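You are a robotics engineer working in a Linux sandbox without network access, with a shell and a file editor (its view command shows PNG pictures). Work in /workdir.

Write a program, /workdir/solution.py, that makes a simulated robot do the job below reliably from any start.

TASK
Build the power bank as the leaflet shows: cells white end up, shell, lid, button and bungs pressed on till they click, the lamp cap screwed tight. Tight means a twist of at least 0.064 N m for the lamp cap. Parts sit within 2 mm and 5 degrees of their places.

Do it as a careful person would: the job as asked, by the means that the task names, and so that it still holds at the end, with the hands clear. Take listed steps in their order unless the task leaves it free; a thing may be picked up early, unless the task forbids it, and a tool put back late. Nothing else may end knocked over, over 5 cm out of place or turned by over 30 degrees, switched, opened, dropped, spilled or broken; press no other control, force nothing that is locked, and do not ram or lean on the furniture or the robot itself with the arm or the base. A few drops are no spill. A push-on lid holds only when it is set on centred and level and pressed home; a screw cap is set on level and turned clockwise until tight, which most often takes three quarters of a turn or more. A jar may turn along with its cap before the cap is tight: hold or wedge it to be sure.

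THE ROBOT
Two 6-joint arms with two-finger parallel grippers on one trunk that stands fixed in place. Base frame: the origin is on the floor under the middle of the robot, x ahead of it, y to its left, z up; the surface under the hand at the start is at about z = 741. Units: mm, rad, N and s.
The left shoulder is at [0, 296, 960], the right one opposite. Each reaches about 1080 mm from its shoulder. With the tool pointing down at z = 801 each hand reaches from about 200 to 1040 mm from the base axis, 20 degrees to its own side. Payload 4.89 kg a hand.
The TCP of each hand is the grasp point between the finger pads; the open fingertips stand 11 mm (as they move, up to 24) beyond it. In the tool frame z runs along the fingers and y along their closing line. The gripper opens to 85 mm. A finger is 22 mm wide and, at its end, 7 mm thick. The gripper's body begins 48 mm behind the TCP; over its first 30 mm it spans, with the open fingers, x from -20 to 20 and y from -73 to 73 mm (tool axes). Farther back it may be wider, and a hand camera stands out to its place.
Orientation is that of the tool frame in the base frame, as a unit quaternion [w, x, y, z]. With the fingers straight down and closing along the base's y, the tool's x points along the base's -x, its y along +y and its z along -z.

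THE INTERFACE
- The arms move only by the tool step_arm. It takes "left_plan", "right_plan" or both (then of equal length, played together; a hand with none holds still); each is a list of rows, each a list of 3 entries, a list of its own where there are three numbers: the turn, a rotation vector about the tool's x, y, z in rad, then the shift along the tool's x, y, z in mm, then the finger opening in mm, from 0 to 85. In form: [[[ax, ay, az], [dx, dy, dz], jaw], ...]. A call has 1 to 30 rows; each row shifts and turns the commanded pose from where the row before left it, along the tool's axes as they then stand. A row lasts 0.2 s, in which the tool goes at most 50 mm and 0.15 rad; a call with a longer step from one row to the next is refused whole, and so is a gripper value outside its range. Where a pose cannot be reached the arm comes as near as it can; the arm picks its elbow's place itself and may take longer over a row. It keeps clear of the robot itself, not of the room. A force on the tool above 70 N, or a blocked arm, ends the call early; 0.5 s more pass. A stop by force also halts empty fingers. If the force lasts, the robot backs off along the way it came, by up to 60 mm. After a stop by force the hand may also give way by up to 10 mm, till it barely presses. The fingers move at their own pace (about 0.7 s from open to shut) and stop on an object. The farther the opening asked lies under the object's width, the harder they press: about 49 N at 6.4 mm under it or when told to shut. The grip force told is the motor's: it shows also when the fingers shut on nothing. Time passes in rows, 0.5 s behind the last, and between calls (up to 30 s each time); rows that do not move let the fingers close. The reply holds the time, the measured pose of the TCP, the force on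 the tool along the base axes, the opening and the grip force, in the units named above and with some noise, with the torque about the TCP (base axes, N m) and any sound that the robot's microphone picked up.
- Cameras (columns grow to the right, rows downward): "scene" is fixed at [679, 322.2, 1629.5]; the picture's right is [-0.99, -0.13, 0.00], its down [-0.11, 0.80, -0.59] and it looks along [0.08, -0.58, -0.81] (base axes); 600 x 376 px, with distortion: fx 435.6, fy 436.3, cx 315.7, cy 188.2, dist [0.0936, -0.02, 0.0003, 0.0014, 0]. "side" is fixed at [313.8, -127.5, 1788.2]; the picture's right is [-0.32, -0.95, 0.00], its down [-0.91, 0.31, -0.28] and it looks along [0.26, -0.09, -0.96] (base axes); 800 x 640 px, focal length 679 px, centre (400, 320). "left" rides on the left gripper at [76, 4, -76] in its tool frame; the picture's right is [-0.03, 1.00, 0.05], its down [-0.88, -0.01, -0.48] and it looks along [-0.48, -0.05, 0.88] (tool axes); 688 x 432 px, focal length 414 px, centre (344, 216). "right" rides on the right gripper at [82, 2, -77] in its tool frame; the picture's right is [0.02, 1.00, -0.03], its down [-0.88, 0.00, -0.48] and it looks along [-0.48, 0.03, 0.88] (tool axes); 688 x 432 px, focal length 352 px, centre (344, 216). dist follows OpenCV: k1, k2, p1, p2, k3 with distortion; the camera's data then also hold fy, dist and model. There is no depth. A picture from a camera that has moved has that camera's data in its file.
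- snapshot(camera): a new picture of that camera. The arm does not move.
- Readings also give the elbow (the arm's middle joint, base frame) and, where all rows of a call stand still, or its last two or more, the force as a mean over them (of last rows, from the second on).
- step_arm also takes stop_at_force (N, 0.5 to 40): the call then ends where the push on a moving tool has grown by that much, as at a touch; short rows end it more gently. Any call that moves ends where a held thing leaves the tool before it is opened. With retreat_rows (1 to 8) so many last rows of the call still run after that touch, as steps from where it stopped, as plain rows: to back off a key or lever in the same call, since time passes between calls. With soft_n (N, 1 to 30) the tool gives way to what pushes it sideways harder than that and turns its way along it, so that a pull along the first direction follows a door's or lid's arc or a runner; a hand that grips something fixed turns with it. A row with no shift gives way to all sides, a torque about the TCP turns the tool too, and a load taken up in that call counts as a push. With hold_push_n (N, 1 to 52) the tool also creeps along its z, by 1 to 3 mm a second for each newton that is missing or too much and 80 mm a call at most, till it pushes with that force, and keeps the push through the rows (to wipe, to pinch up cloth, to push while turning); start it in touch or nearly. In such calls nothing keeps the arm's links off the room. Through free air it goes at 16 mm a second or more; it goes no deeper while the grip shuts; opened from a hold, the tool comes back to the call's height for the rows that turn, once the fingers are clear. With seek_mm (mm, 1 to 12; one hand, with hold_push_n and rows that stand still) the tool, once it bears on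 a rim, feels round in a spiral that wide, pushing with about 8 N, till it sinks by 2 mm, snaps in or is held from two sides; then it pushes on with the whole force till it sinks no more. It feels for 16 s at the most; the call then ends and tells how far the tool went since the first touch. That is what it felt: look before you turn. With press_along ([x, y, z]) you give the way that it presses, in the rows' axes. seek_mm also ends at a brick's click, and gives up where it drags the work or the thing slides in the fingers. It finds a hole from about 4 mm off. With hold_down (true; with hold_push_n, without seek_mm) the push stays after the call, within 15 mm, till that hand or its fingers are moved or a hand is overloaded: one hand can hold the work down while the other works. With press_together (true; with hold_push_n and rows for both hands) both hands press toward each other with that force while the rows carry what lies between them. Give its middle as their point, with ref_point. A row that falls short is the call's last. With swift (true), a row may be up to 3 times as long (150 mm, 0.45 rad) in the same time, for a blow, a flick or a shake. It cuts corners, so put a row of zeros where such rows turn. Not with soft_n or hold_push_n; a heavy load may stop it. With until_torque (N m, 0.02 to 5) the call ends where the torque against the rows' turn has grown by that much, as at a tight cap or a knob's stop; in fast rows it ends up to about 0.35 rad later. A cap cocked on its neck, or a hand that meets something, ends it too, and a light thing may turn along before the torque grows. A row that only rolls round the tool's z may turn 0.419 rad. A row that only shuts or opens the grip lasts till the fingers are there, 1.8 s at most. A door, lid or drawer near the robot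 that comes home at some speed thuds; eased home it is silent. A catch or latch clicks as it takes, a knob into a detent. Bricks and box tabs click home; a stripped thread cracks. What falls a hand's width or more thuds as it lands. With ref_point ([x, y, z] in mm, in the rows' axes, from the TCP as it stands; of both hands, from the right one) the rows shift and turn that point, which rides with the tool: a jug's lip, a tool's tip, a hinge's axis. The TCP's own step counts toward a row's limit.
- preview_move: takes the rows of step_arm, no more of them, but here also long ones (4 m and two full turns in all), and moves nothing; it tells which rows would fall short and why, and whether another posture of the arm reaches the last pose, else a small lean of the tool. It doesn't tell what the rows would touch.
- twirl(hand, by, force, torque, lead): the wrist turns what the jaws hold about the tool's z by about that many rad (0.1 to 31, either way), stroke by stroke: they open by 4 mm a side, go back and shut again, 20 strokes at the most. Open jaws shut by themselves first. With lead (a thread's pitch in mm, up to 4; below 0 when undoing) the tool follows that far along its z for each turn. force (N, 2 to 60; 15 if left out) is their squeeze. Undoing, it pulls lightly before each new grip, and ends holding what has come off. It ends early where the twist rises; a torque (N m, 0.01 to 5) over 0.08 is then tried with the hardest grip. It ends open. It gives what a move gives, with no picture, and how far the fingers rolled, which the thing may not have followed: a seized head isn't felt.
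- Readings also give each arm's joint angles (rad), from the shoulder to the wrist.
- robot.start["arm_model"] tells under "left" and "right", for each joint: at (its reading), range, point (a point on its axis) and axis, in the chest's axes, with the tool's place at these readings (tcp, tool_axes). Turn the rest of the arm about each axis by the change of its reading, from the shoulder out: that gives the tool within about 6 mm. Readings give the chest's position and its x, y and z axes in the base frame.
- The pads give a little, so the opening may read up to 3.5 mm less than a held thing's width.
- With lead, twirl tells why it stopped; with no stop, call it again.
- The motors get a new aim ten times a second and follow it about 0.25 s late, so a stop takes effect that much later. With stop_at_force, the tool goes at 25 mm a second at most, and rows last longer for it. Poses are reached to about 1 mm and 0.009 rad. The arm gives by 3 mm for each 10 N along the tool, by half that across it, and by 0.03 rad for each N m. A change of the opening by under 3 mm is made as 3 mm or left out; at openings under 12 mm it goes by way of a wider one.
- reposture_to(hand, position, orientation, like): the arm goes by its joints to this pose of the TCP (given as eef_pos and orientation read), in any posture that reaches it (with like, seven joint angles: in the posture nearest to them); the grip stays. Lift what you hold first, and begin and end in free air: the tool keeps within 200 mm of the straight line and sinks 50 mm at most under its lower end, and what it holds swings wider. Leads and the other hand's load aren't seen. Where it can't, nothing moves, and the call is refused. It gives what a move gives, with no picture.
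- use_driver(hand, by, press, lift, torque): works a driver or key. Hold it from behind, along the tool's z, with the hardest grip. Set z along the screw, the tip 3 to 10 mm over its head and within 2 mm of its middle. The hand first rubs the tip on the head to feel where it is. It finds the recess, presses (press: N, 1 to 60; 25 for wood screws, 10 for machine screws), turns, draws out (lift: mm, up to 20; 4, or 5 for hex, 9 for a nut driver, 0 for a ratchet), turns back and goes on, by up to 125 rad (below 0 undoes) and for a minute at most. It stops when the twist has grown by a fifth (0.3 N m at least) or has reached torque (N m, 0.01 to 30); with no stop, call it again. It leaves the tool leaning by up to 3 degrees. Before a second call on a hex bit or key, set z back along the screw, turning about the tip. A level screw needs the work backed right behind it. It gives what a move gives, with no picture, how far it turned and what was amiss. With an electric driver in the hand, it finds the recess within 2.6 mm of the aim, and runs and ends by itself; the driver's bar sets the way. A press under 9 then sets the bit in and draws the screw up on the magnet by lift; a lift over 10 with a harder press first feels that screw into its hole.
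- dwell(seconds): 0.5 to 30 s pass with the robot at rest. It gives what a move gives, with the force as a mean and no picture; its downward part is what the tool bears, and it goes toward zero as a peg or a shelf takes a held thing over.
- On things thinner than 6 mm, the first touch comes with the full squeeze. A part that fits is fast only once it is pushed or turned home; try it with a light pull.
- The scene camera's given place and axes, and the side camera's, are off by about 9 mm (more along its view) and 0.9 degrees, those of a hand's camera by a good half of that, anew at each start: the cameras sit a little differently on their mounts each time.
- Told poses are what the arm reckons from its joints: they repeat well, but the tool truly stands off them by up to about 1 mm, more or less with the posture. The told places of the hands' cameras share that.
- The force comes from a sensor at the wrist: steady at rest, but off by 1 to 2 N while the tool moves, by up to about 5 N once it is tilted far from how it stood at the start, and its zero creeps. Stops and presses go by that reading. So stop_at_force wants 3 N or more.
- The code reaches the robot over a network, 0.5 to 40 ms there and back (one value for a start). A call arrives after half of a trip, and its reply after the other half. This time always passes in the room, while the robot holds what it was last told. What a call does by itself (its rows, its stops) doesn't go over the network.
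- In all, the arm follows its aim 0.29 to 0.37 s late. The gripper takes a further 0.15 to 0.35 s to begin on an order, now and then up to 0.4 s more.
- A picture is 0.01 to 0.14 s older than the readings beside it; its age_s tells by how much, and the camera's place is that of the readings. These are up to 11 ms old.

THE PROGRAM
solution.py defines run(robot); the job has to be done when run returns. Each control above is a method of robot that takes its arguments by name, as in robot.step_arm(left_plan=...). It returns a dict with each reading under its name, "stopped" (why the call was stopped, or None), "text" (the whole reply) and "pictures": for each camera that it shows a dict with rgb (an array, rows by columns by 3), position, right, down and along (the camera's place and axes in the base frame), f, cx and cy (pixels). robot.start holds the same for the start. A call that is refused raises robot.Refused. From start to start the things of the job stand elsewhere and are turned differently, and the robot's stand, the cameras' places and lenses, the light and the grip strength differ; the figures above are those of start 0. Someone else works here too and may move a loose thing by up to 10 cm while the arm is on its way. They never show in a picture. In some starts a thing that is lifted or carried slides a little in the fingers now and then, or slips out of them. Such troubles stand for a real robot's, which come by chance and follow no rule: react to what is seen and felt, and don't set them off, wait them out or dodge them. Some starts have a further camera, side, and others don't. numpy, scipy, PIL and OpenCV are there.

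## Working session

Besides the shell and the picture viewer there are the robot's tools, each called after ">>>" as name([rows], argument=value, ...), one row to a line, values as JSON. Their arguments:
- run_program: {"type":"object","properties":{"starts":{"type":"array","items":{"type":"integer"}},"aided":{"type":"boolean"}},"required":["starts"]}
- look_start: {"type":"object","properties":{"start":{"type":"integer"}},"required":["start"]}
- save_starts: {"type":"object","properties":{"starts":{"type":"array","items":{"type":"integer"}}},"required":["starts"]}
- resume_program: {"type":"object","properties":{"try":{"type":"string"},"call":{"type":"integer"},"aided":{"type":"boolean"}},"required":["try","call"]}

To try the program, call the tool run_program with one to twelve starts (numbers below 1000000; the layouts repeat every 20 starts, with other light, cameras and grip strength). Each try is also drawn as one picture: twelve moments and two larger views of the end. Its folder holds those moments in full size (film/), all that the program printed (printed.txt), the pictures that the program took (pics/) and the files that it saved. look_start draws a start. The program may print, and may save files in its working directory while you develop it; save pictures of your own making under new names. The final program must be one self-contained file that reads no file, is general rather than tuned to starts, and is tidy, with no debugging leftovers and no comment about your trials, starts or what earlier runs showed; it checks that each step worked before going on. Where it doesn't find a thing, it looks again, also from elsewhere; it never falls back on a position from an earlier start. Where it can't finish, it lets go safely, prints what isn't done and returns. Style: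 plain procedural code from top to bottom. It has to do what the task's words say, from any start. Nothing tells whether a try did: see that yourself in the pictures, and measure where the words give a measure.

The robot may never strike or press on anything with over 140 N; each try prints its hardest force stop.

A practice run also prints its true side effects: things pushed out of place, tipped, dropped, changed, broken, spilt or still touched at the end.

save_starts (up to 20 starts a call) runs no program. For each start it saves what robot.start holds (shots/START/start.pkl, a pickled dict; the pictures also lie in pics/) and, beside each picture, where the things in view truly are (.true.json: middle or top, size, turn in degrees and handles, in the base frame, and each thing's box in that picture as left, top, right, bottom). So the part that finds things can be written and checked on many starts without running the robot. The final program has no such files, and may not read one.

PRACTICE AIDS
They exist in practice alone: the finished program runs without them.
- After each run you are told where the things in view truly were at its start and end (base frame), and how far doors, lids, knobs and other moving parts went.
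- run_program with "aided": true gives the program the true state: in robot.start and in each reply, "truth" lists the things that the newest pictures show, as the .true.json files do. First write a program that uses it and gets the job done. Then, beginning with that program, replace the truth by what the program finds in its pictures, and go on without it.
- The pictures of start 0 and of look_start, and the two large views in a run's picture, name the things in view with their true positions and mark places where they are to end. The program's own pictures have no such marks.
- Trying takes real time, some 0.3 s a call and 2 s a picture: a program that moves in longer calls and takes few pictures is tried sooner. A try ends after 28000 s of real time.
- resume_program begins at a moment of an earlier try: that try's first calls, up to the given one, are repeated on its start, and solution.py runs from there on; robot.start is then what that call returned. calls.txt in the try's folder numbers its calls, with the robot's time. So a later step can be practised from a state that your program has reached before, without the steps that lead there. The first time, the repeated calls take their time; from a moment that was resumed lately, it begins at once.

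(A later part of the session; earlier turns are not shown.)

```bash
cd /workdir/dev; ls; wc -l src/*; cat build.sh; cat hook.py
```

```text
b1.py
b2.py
b3.py
b4.py
b5.py
b6.py
b7.py
b8.py
build.sh
c1.py
c2.py
c3.py
c4.py
c5.py
c6.py
cal1.pkl
cv.py
d1.py
d2.py
d3.py
d4.py
d5.py
d6.py
d7.py
d8.py
e1.py
ed.py
fin.py
h1.py
h2.py
hook.py
k1.py
k2.py
k3.py
lib0.py
m1.py
m2.py
m3.py
mats.pkl
mk_things.py
mkresume.py
off.py
p1.py
p2.py
p3.py
p4.py
p5.py
p6.py
p7.py
p8.py
q.py
rep.sh
resume.py
scene_0.png
scene_12.png
scene_18.png
scene_6.png
sheet.py
show.py
side_0.png
side_12.png
side_16.png
side_4.png
side_8.png
src
src_028
src_043
st.py
st2.py
st3.py
st4.py
t1.py
t2.py
t3.py
t4.py
t5.py
t6.py
t7.py
t_gather.py
t_survey.py
things.pkl
tile.py
tr.py
truth.pkl
truth.py
v.png
v2.png
w.py
z.py
zt.py
   95 src/a_base.py
  170 src/b_parts.py
  139 src/c_arm.py
  177 src/d_move.py
  227 src/e_see.py
  113 src/f_setup.py
  442 src/g_find.py
   86 src/h_grasp.py
  226 src/i_carry.py
  231 src/j_build.py
 1906 total
#!/bin/bash
# build.sh [extra files...] : solution.py = src/*.py + extras
cd /workdir/dev; cat src/*.py "$@" > ../solution.py; python3 -m py_compile ../solution.py && rm -rf ../__pycache__


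import pickle as _pickle, time as _time
np.set_printoptions(precision=2, suppress=True, linewidth=160)
_C = {"call": 0, "truth": None}
class _Spy:
    def __init__(self, robot):
        self._robot, self.start, self.Refused = robot, robot.start, robot.Refused
    def __getattr__(self, name):
        def call(**k):
            r = getattr(self._robot, name)(**k)
            _C["call"] += 1
            _C["truth"] = r.get("truth")
            if name == "snapshot":
                _C["raw"] = r["pictures"][k["camera"]]["rgb"]
            else:
                with open("log.txt", "a") as f:
                    h = "left" if "left_plan" in k or k.get("hand") == "left" else "right"
                    extra = [l for l in r["text"].split("\n") if not l.startswith(("time_s", "left_", "right_", "chest")) and "joints allow" not in l]
                    print(_C["call"], name[:5], h[0], {a: b for a, b in k.items() if "plan" not in a} or "", r["time_s"], r[h + "_eef_pos"], "F", r[h + "_force"], "M", r[h + "_moment"], "o", r[h + "_opening"], r[h + "_grasp_force"], " | ".join(extra), file=f)
            return r
        return call
def _state():
    state = {k: v for k, v in STATE.items() if k not in ("robot", "reply")}
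    state["reply"] = {k: v for k, v in STATE["reply"].items() if k not in ("pictures", "arm_model")}
    for h in ("left", "right"):
        if state[h]["load"]:
            state[h] = {**state[h], "load": {k: v for k, v in state[h]["load"].items() if k != "view"}}
    return state
_snap = snap
def snap(hand):
    view = _snap(hand)
    raw = {k: view[k] for k in ("hand", "told", "f", "centre", "jaw")}
    raw["png"] = cv2.imencode(".png", _C["raw"])[1]
    import inspect as _i
    tag = "/".join(f.function for f in _i.stack(0)[1:4])
    _pickle.dump({"view": raw, "state": _state(), "truth": _C["truth"], "tag": tag}, open("v%04d.pkl" % _C["call"], "wb"))
    return view
def mark(name=""):
    _pickle.dump(_state(), open("s%04d.pkl" % _C["call"], "wb"))
def note(*a):
    with open("notes.txt", "a") as f:
        print(_C["call"], *[round(float(x), 2) if isinstance(x, (float, np.floating)) else x for x in a], file=f)
def noted(name, value):
    note(name, value); return value
def six(pose):
    return np.r_[pose[:3, 3], np.degrees(rotation_vector(pose))].round(1)
def patch_state():
    for k, v in dict(knocks=0, snags=[], astray={}, surveys=1).items(): STATE.setdefault(k, v)
    STATE["right"].setdefault("reckoning", np.eye(4))
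    if STATE["left"].get("calibrated"): STATE["left"].setdefault("reckoning", np.eye(4))
    for h in OTHER: STATE[h].setdefault("shy", 0); STATE[h].setdefault("trail", [])
    for t in STATE["things"]: t.setdefault("askew", False); t.setdefault("fetched", False)
def build():
    try:
        for step in steps_left()[:globals().get("_STEPS")]:
            if not persist(fit_part, step): break
    except (Trouble, Stuck) as trouble:
        print(trouble)
    for hand in OTHER:
        retire(hand)
    print("left:", len(steps_left()))
_run = run
def run(robot):
    spy = _Spy(robot)
    if "_RESUME" in globals():
        _C["call"] = _RESUME[0]
        STATE.update(_pickle.loads(_RESUME[1]), robot=spy)
        if "right_eef_pos" in robot.start:
            STATE["reply"] = robot.start
        patch_state()
        return globals().get("resumed", build)()
    return _run(spy)
```

```bash
cd /workdir/dev; cat src/a_base.py src/b_parts.py src/c_arm.py
```

```text
"""Builds the power bank on the cell holder that sits in the jig.

Poses are 4 x 4 matrices in mm. The sizes of parts are nominal and grow with the
kit's scale, which is measured on the holder. A part's origin is the middle of
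its foot. The bench frame lies on the table under the holder, x to the right and
y away from the robot.
"""
import re

import cv2
import numpy as np
from scipy.optimize import least_squares, minimize
from scipy.spatial.transform import Rotation

STATE = {}


class Trouble(Exception):
    """A step did not go as it should, and may be tried again."""


class Stuck(Exception):
    """The job cannot be finished."""


# ---------------------------------------------------------------- geometry

def shift(x, y, z):
    pose = np.eye(4)
    pose[:3, 3] = x, y, z
    return pose


def spin(x, y, z):
    pose = np.eye(4)
    pose[:3, :3] = cv2.Rodrigues(np.array([x, y, z], float))[0]
    return pose


def invert(pose):
    back = np.eye(4)
    back[:3, :3] = pose[:3, :3].T
    back[:3, 3] = -pose[:3, 3] @ pose[:3, :3]
    return back


def apply(pose, points):
    return np.asarray(points, float) @ pose[:3, :3].T + pose[:3, 3]


def rotation_vector(pose):
    return Rotation.from_matrix(pose[:3, :3]).as_rotvec()


def yaw_of(pose):
    return np.arctan2(pose[1, 0], pose[0, 0])


def tilt_of(pose):
    return np.arccos(np.clip(pose[2, 2], -1, 1))


def upright(point, yaw):
    return shift(*point) @ spin(0, 0, yaw)


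def length(vector):
    return np.linalg.norm(vector, axis=-1)


def unit(vector):
    return vector / np.maximum(length(vector), 1e-9)[..., None]


def box(size_x, size_y, low, high, x=0.0, y=0.0):
    return np.array([[x + i * size_x, y + j * size_y, z]
                     for z in (low, high) for i, j in ((-.5, -.5), (.5, -.5), (.5, .5), (-.5, .5))])


def rectangle(size_x, size_y, z, x=0.0, y=0.0):
    return box(size_x, size_y, z, z, x, y)[:4]


def circle(radius, z, x=0.0, y=0.0):
    angles = np.arange(24) * np.pi / 12
    return np.stack([x + radius * np.cos(angles), y + radius * np.sin(angles), np.full(24, float(z))], 1)


def drum(radius, low, high, x=0.0, y=0.0):
    return np.vstack([circle(radius, low, x, y), circle(radius, high, x, y)])


DOWN = spin(0, np.pi, 0)


# ---------------------------------------------------------------- the parts

def loop(points, colour, sign=1, **more):
    """A convex outline; sign tells whether its inside is higher (1) or lower (-1) in that channel.

    It shows from above (facing 1, as flat ones do unless told otherwise), from below (-1) or from all sides (0).
    """
    return {"points": points, "channel": colour, "sign": sign, "facing": int(np.ptp(points[:, 2]) == 0), **more}


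def solid(size_x, size_y, low, high, x=0.0, y=0.0, radius=0.0):
    """An upright block with rounded corners."""
    return x, y, (low + high) / 2, size_x / 2, size_y / 2, (high - low) / 2, radius


def post(radius, low, high, x=0.0, y=0.0):
    return solid(2 * radius, 2 * radius, low, high, x, y, radius)


STEEP, FLAT = (0, -.2, .25), (.5, .75, -.45, 1.0)      # tilts of the tool; those above 0 lift the camera


def hold(width, low, high, points=((0, 0),), yaws=(0,), tilts=STEEP + FLAT[:2], asides=(0,), cost=0, **more):
    """Places for the pads, which reach down to low on faces that end at high.

    spare: how much wider the fingers open; squeeze: how much narrower they shut;
    fetch: it serves only to bring the part nearer; frame: the part is turned by this first.
    """
    return [{"width": width, "low": low, "high": high, "point": point, "yaw": yaw, "tilt": tilt, "aside": aside,
             "cost": cost + 8 * abs(tilt) + 0.1 * abs(aside), "spare": 12, "squeeze": 20, "fetch": False,
             "frame": np.eye(4), **more} for point in points for yaw in yaws for tilt in tilts for aside in asides]


CELL_GRID = [(x, y) for x in (-37.5, -12.5, 12.5, 37.5) for y in (-13, 13)]
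CELLS_X = -17.25        # the middle of the cells on the holder, whose origin is level with its sockets' floors
HOLDER_TOP = 12.1
NECK_X = -42.2          # the lamp's neck on the lid
STANDING = np.eye(4)
ON_END, ON_SIDE = spin(0, np.pi / 2, 0), spin(-np.pi / 2, 0, 0)
BOTH_WAYS, ACROSS, ALL_ROUND = (0, np.pi), (np.pi / 2, -np.pi / 2), np.arange(24) * np.pi / 12
CARDS, SMALL = ("divider", "board"), ("button", "cap", "bung")
WARM = ("divider", "plate", "button", "bung")       # their colours may pass for each other
PORTS = [loop(rectangle(5, 12, 73, 0, y), "grey", -1, round=1) for y in (-12, 12)]
POCKETS = [loop(circle(10.4, 0, x, y), "grey", -1, facing=-1) for x, y in CELL_GRID]
HOLLOW = [loop(circle(13.9, 0), "grey", facing=-1), loop(circle(9.6, 0), "grey", -1, facing=-1)]
SLANTS, LEANS = (-1.1, -.9, -.7, .7, .9, 1.1), (-1.3, -1.1, -.5, .5, 1.1, 1.3)

# count: how many the power bank takes; hull: the body as it shows; solids: the room it takes up;
# turns: the turns that leave it the same; colour: its paint; coat: the painted bodies, if not the hull;
# sought: the ways of lying in which the paint finds it at a glance; rests: how it may be laid on the table;
# leans: the slants from which it tips back onto its foot;
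# loops: the outlines that show on it as it stands; held: those that show elsewhere, if they differ;
# ends: a channel, places high and low in it that tell its ends apart, and the way they face; holds: where to take it.
PARTS = {
    "holder": {
        "count": 1, "hull": box(135.6, 50, 0, HOLDER_TOP), "turns": (0,),
        "solids": [solid(135.6, 50, 0, HOLDER_TOP), solid(156, 74, -12, 4), solid(200, 22, -12, -2)],
        "loops": [loop(circle(6.05, 0, x + CELLS_X, y), "grey", well=(HOLDER_TOP, 8.6)) for x, y in CELL_GRID]},
    "shell": {
        "count": 1, "hull": box(141, 55, 0, 80), "turns": BOTH_WAYS,
        "colour": "teal", "sought": [STANDING, ON_SIDE], "rests": [STANDING, ON_SIDE],
        "solids": [solid(141, 2, 0, 80, 0, y) for y in (-26.5, 26.5)] + [solid(2, 55, 0, 80, x) for x in (-69.5, 69.5)],
        "loops": [loop(box(141, 55, 0, 80), "teal")],
        "holds": hold(55, 60, 80)
        + [way for rim, frame in ((80, STANDING), (0, DOWN)) for depth, cost in ((22, 0), (13, 4))
           for way in hold(2, rim - depth, rim, [(69.5, 0)], ACROSS, SLANTS, (0, -5, 5), cost,
                           spare=16, fetch=True, frame=frame)]
        + [way for side in (-1, 1) for way in hold(80, 5, 27.5, [(x, 40 * side) for x in (0, -40, 40)], BOTH_WAYS,
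                                                   fetch=True, frame=spin(-side * np.pi / 2, 0, 0))]
        + hold(55, 60, 80, [(-45, 0), (45, 0)], cost=3, fetch=True)},
    "lid": {
        "count": 1, "hull": box(141, 55.5, 6, 11.5), "turns": (0,),
        "colour": "black", "coat": [box(140, 54.5, 1, 11.5)], "rests": [STANDING, DOWN], "leans": LEANS,
        "solids": [solid(141, 55.5, 0, 11.5), post(8.5, 11, 17, NECK_X), post(2.5, 11, 17, 4.5)],
        "loops": [loop(box(141, 55.5, 6, 11.5), "grey", -1, round=4, facing=1), loop(circle(8.45, 17, NECK_X), "grey"),
                  loop(np.vstack([box(141, 55.5, 6, 11.5), rectangle(136, 50.5, 0)]), "grey", -1, round=4, facing=-1)],
        "ends": ("grey", circle(5.5, 17, NECK_X), circle(19, 11.5, NECK_X), 1),
        "holds": hold(55, 6, 11.5, yaws=BOTH_WAYS) + hold(55, 4, 11.5, [(-40, 0), (40, 0)], BOTH_WAYS, cost=3, fetch=True)},
    "spacer": {
        "count": 1, "hull": box(99.2, 49.3, 0, 10), "turns": BOTH_WAYS, "rests": [STANDING, DOWN], "leans": LEANS,
        "solids": [solid(99.2, 49.3, 0, 10), post(2, 10, 16, -25), post(2, 10, 16, 25)],
        "loops": POCKETS + [loop(circle(5.45, 10, x, y), "grey", -1) for x, y in CELL_GRID],
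        "held": POCKETS + [loop(circle(5.45, 10, x, y), "grey", 0) for x, y in CELL_GRID]
        + [loop(box(99, 49, 0, 10), "grey", 0, round=4)],
        "ends": ("grey", circle(3, 0), circle(8, 0, 12.5, 13), -1),
        "holds": hold(49, 2.5, 10) + hold(49, 2.5, 10, [(-30, 0), (30, 0)], cost=3, fetch=True)},
    "plate": {
        "count": 1, "hull": np.vstack([box(91.3, 39.7, 0, 1.7), box(21.6, 13.7, 2, 9.9)]), "turns": BOTH_WAYS,
        "colour": "orange", "coat": [box(91.3, 39.7, 0, 1.7)], "sought": [STANDING],
        "rests": [STANDING, DOWN], "leans": LEANS,
        "solids": [solid(91.3, 39.7, 0, 1.7), solid(21.6, 13.7, 0, 10)],
        "loops": [loop(box(91.3, 39.7, 0, 1.7), "warm", round=4), loop(box(21.6, 13.7, 2, 9.9), "lemon", round=2, facing=1)],
        "ends": ("lemon", circle(4, 9.9), circle(4, 1.7, 36), 1),
        "holds": hold(14, 3.8, 10) + hold(21.8, 3.8, 10, yaws=ACROSS[:1], cost=2)
        + hold(39.7, 0, 1.7, [(-34, 0), (0, 0), (34, 0)], tilts=(0,), cost=12, squeeze=4, fetch=True)},
    "cell": {
        "count": 8, "hull": drum(9, 0, 65), "turns": ALL_ROUND, "colour": "purple", "rests": [STANDING, ON_END],
        "solids": [post(9, 0, 65)],
        "loops": [loop(drum(9, 0.5, 64), "purple"), loop(circle(7.15, 64), "grey")],
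        "ends": ("grey", circle(5.4, 64), circle(1.2, 64.5), 1),
        "holds": hold(18, 46, 64, asides=(0, -5.5, 5.5), spare=9)
        + hold(18, 26, 40, tilts=(0,), cost=5, spare=9, fetch=True)
        + hold(65, -5, 5, [(0, 32.5)], BOTH_WAYS, asides=(0, -6, 6), cost=5, fetch=True, frame=ON_SIDE)},
    "divider": {
        "count": 1, "hull": box(1.8, 42, 0, 62), "turns": BOTH_WAYS,
        "colour": "red", "sought": [STANDING], "rests": [ON_END],
        "solids": [solid(1.8, 42, 0, 62)],
        "loops": [loop(box(1.8, 42, 0, 62), "red")],
        "holds": hold(42, 42, 62, asides=(0, -4, 4), squeeze=2.5)
        + hold(42, 10, 30, tilts=(0,), cost=5, squeeze=2.5, fetch=True)
        + hold(62, -5, 5, [(0, 31)], tilts=(0,), cost=8, squeeze=2.5, fetch=True, frame=ON_SIDE)},
    "board": {
        "count": 1, "hull": box(7, 42, 0, 73), "turns": BOTH_WAYS,
        "colour": "green", "coat": [box(1.6, 41.6, 0, 66)], "rests": [ON_END],
        "solids": [solid(7, 42, 0, 73)],
        "loops": PORTS, "held": PORTS + [loop(box(1.6, 41.6, 0, 60), "green", round=2)],
        "ends": ("green", box(0, 24, 1, 3), box(0, 24, 63, 65), 0),
        "holds": hold(41.6, 46, 66) + hold(41.6, 10, 30, tilts=(0,), cost=5, fetch=True)
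        + hold(73, -5, 5, [(0, 36.5)], tilts=(0,), cost=8, fetch=True, frame=ON_SIDE)},
    "cap": {
        "count": 1, "hull": drum(14, 0, 11), "turns": ALL_ROUND, "rests": [STANDING, ON_END], "leans": (.4, .7),
        "solids": [post(14, 0, 15)],
        "loops": HOLLOW + [loop(circle(13.9, 11), "grey")],
        "held": HOLLOW + [loop(drum(13.9, 0, 11), "grey", 0), loop(circle(13.9, 11), "grey", 0)],
        "ends": ("grey", circle(11.5, 0), circle(6, 0), -1),
        "holds": hold(27.7, 3.5, 11, tilts=(0,)) + hold(27.7, 2.5, 11, tilts=STEEP + FLAT, fetch=True)},
    "button": {
        "count": 1, "hull": drum(7.15, 0, 9.6), "turns": ALL_ROUND,
        "colour": "orange", "sought": [STANDING], "rests": [STANDING, ON_END], "leans": (.3, .55),
        "solids": [post(7.15, 0, 9.6)],
        "loops": [loop(drum(7.15, 0, 9.6), "warm")],
        "ends": ("grey", circle(5.4, 0), circle(1, 0), -1),
        "holds": hold(14.8, 3, 9.6, tilts=STEEP) + hold(14.8, 2, 7.6, tilts=STEEP + FLAT, asides=(0, -5, 5), fetch=True)},
    "bung": {
        "count": 2, "hull": box(12, 18, 4.8, 12.8), "turns": BOTH_WAYS,
        "colour": "yellow", "coat": [box(11.6, 17.4, 4.8, 12.8), box(5.5, 12, 0, 4.8)],
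        "sought": [STANDING], "rests": [STANDING, ON_END, ON_SIDE],
        "solids": [solid(11.6, 17.4, 0, 12.8, radius=1.5)],
        "loops": [loop(box(11.6, 17.4, 5.1, 12.6), "warm", round=2)],
        "holds": hold(11.4, 6.5, 12.8, yaws=ACROSS[:1], tilts=STEEP, asides=(0, -3, 3))
        + [way for width, yaw, cost in ((11.4, np.pi / 2, 0), (17.4, 0, 0), (19.8, .58, 5), (19.8, -.58, 5))
           for way in hold(width, 4, 12.8, yaws=(yaw,), tilts=STEEP + FLAT, cost=cost, fetch=True)]},
}


def stage(kind, place, entry, seated, push, finish=None):
    """A part's place on the holder; how far above it the part can first touch, and lies when it has gone in;
    the force that guides it in; how it is made fast."""
    return {"kind": kind, "place": place, "entry": entry, "seated": seated, "push": push, "finish": finish}


GOES = 12               # how often a step is tried
PROBES = ((0, 0), (0, 0), (0, 1), (0, -1), (1, 0), (-1, 0), (0, 0), (1, 1), (-1, -1), (1, -1), (-1, 1), (2.2, 0), (-2.2, 0),
          (0, 2.2), (0, -2.2))
PUSHES = (14, 22, 28, 34, 40, 46, 52)       # N; the last two are more than a grip holds
TWIST = 0.16            # N m; well over what the cap needs, as the wrist's reading is noisy
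THREAD = 3.2            # how far the cap sinks as it is screwed on
STEPS = [stage("cell", (x + CELLS_X, y, 0), HOLDER_TOP, 4, 10) for x, y in CELL_GRID] + [
    stage("divider", (38, 0, 0), HOLDER_TOP, 4, 5),
    stage("board", (56, 0, 0), HOLDER_TOP, 4, 8),
    stage("spacer", (CELLS_X, 0, 57), 8, 2.5, 8),
    stage("plate", (CELLS_X, 0, 67), 6, 2.5, 6),
    stage("shell", (0, 0, 0), 74, 4, 10, "click"),
    stage("lid", (0.2, 0, 74), 6, 3.5, 8, "click"),
    stage("button", (4.7, 0, 86), 4.5, 2.8, 4, "click"),
    stage("cap", (NECK_X + 0.3, 0, 89.5), 1.5, 1, 3, "screw"),
    stage("bung", (56, -12, 81.7), 5, 7, 4, "click"),
    stage("bung", (56, 12, 81.7), 5, 7, 4, "click")]


# ---------------------------------------------------------------- the arms and the room

OTHER = {"left": "right", "right": "left"}
WALL_X = 440            # the side wall in the bench frame
WALL_Y = 400            # the back wall
FRONT_Y = -380          # the table's front edge
EASEL = shift(0, 175, 0) @ spin(1.12, 0, 0)     # a plane just before the leaflets of this job and the next
PADS = np.array([[0, -15, 20], [0, 15, 20], [0, 0, -20]])       # points by which two poses of the hand are compared
TRUNK_X = 150           # the front of the robot's trunk in the base frame
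ROLL_LIMIT = 2.97
SPLAY = 0.074           # how far the arm gives outward for each newton that it pushes down
GIVE = 0.25             # how far it is moved for each newton that pushes it sideways
TRANSIT = 135           # height over the table at which the empty hand travels
CARRY = 42              # least height of a load, which is carried low in case it should fall
DETOURS = [(x, y, z) for z in (270, 190) for y in (-150, -50, 50) for x in (0, -150, 100, -300)]
LOOK_BACK = 60          # how far behind its place the hand stops for a close look


def read_arm(start, hand):
    """The arm's link lengths and its camera's mount, from the robot's own data."""
    model = start["arm_model"][hand]
    chest = told_pose(start, hand)[:3, 3] - model["tcp"]
    points = np.array(model["point"]) + chest
    across, link = np.array(model["axis"][1]), np.array(model["axis"][5])
    tool = shift(*(np.array(model["tcp"]) + chest))
    tool[:3, :3] = np.array(model["tool_axes"]).T

    def span(i, j):
        return length(np.cross(points[j] - points[i], across))

    return {"base": points[0], "upper": span(1, 3), "fore": span(3, 4),
            "offset": (points[5] - points[0]) @ across, "link": abs((points[6] - points[5]) @ link),
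            "hand": (tool[:3, 3] - points[5]) @ tool[:3, 2], "aim": tool, "sent": tool, "trim": np.eye(4), "jaw": 85.0,
            "mount": invert(tool) @ camera_pose(start["pictures"][hand]), "error": np.eye(4),
            "load": None, "trail": [], "shy": 0}


def told_pose(reply, hand):
    w, x, y, z = reply[hand + "_orientation"]
    pose = shift(*reply[hand + "_eef_pos"])
    pose[:3, :3] = Rotation.from_quat([x, y, z, w]).as_matrix()
    return pose


def wrist_axes(hand, point, along):
    """The wrist's centre, the arm plane's two level axes and the direction of the wrist link."""
    arm = STATE[hand]
    wrist = point - arm["hand"] * along
    out = wrist - arm["base"]
    heading = np.arctan2(out[1], out[0]) - np.arcsin(np.clip(arm["offset"] / length(out[:2]), -1, 1))
    ahead = np.array([np.cos(heading), np.sin(heading), 0])
    across = np.array([-ahead[1], ahead[0], 0])
    return wrist, ahead, across, unit(np.cross(along, across))


def roll_of(hand, pose):
    link = wrist_axes(hand, pose[:3, 3], pose[:3, 2])[3]
    return np.arctan2(link @ pose[:3, 1], -link @ pose[:3, 0])


def rolled_pose(hand, point, along, roll):
    link = wrist_axes(hand, point, along)[3]
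    x = -np.cos(roll) * link - np.sin(roll) * np.cross(along, link)
    pose = shift(*point)
    pose[:3, :3] = np.stack([x, np.cross(along, x), along], 1)
    return pose


def arm_balls(hand, pose):
    """Balls (x, y, z, radius) that wrap the arm, and the reach in mm that it has to spare."""
    arm = STATE[hand]
    wrist, ahead, across, link = wrist_axes(hand, pose[:3, 3], pose[:3, 2])
    inward = across * np.sign(arm["offset"])
    end = wrist - arm["link"] * link - arm["offset"] * across
    reach = length(end - arm["base"])
    way = (end - arm["base"]) / reach
    part = min((reach ** 2 + arm["upper"] ** 2 - arm["fore"] ** 2) / (2 * reach), arm["upper"])
    elbow = arm["base"] + part * way + np.sqrt(max(arm["upper"] ** 2 - part ** 2, 0)) * np.cross(way, across)
    balls = [[*(elbow + t * (end - elbow)), 48] for t in (.2, .4, .6, .8)]
    balls += [[*(elbow + t * inward), 62] for t in (7, 140)]
    balls += [[*(end + t * inward), 48] for t in (-8, 65, 134)]
    balls += [[*(wrist + t * pose[:3, 2]), 48] for t in (-15, 45, 100)]
    return np.array(balls), min(arm["upper"] + arm["fore"] - reach, reach - 200)


def tip_depth(jaw):
    """How far the fingertips stand beyond the TCP at this opening."""
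    return np.sqrt(57.15 ** 2 - (jaw / 2 - 5.4) ** 2) - 32.5


def hand_balls(jaw):
    """Balls in the tool frame that wrap the fingers, the gripper's body and the camera."""
    tip, half = tip_depth(jaw), jaw / 2
    balls = [[0, 0, -88, 40], [0, 0, -120, 42], [92, 0, -95, 34], [55, 0, -110, 16]]
    for side in (-1, 1):
        balls += [[x, side * (half + 3.5), tip - z, 3.5] for x in (-7.5, 0, 7.5) for z in (3.5, 14, 25)]
        balls += [[0, side * (half + 7), tip - 22, 8], [0, side * (half + 12), tip - 42, 13],
                  [0, side * (half / 2 + 31), -62, 21], [0, side * (half / 2 + 4), tip - 58, 19]]
    return np.array(balls, float)


def moved_balls(pose, balls):
    return np.column_stack([apply(pose, balls[:, :3]), balls[:, 3]])


def note_parked(hand):
    """Notes the room that an arm takes up while the other one works."""
    pose = STATE[hand]["aim"]
    STATE[hand]["parked"] = np.vstack([arm_balls(hand, pose)[0], moved_balls(pose, hand_balls(85.0))])


def box_gap(balls, pose, low, high):
    """The least distance from the balls to a box given by its corners in its own frame."""
    local = apply(invert(pose), balls[:, :3])
    outside = np.maximum(np.array(low) - local, local - np.array(high))
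    return (length(np.maximum(outside, 0)) + np.minimum(outside.max(1), 0) - balls[:, 3]).min()


def room_gap(hand, pose, jaw, load=None):
    """The clearance in mm of arm, hand and load from the room and the robot; below 0 if out of reach."""
    links, spare = arm_balls(hand, pose)
    if spare < 6 or abs(roll_of(hand, pose)) > ROLL_LIMIT or pose[2, 2] > -0.39:
        return -100.0
    gripper = moved_balls(pose, hand_balls(jaw))
    parked = STATE[OTHER[hand]]["parked"]
    balls = np.vstack([links, gripper] + ([] if load is None else [moved_balls(pose, load)]))
    gaps = [(length(a[:, None, :3] - b[:, :3]) - a[:, 3:] - b[:, 3]).min() - margin
            for a, b, margin in ((balls, parked, 25), (gripper, links[:9], 10))]
    height = (links[:, 2] - links[:, 3]).min() - STATE["table"]
    gaps += [height - 40, (balls[6:, 0] - balls[6:, 3]).min() - TRUNK_X]
    if height < TRANSIT:
        gaps.append(things_gap(links, STATE["things"]) - 5)
    if "bench" in STATE:
        local = moved_balls(invert(STATE["bench"]), balls)
        gaps += [(WALL_X - local[:, 0] - local[:, 3]).min(), (WALL_Y - local[:, 1] - local[:, 3]).min(),
                 box_gap(balls, *STATE["leaflet"]), box_gap(local, EASEL, (-1000, 0, -150), (-490, 330, 0))]
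    return min(gaps)
```

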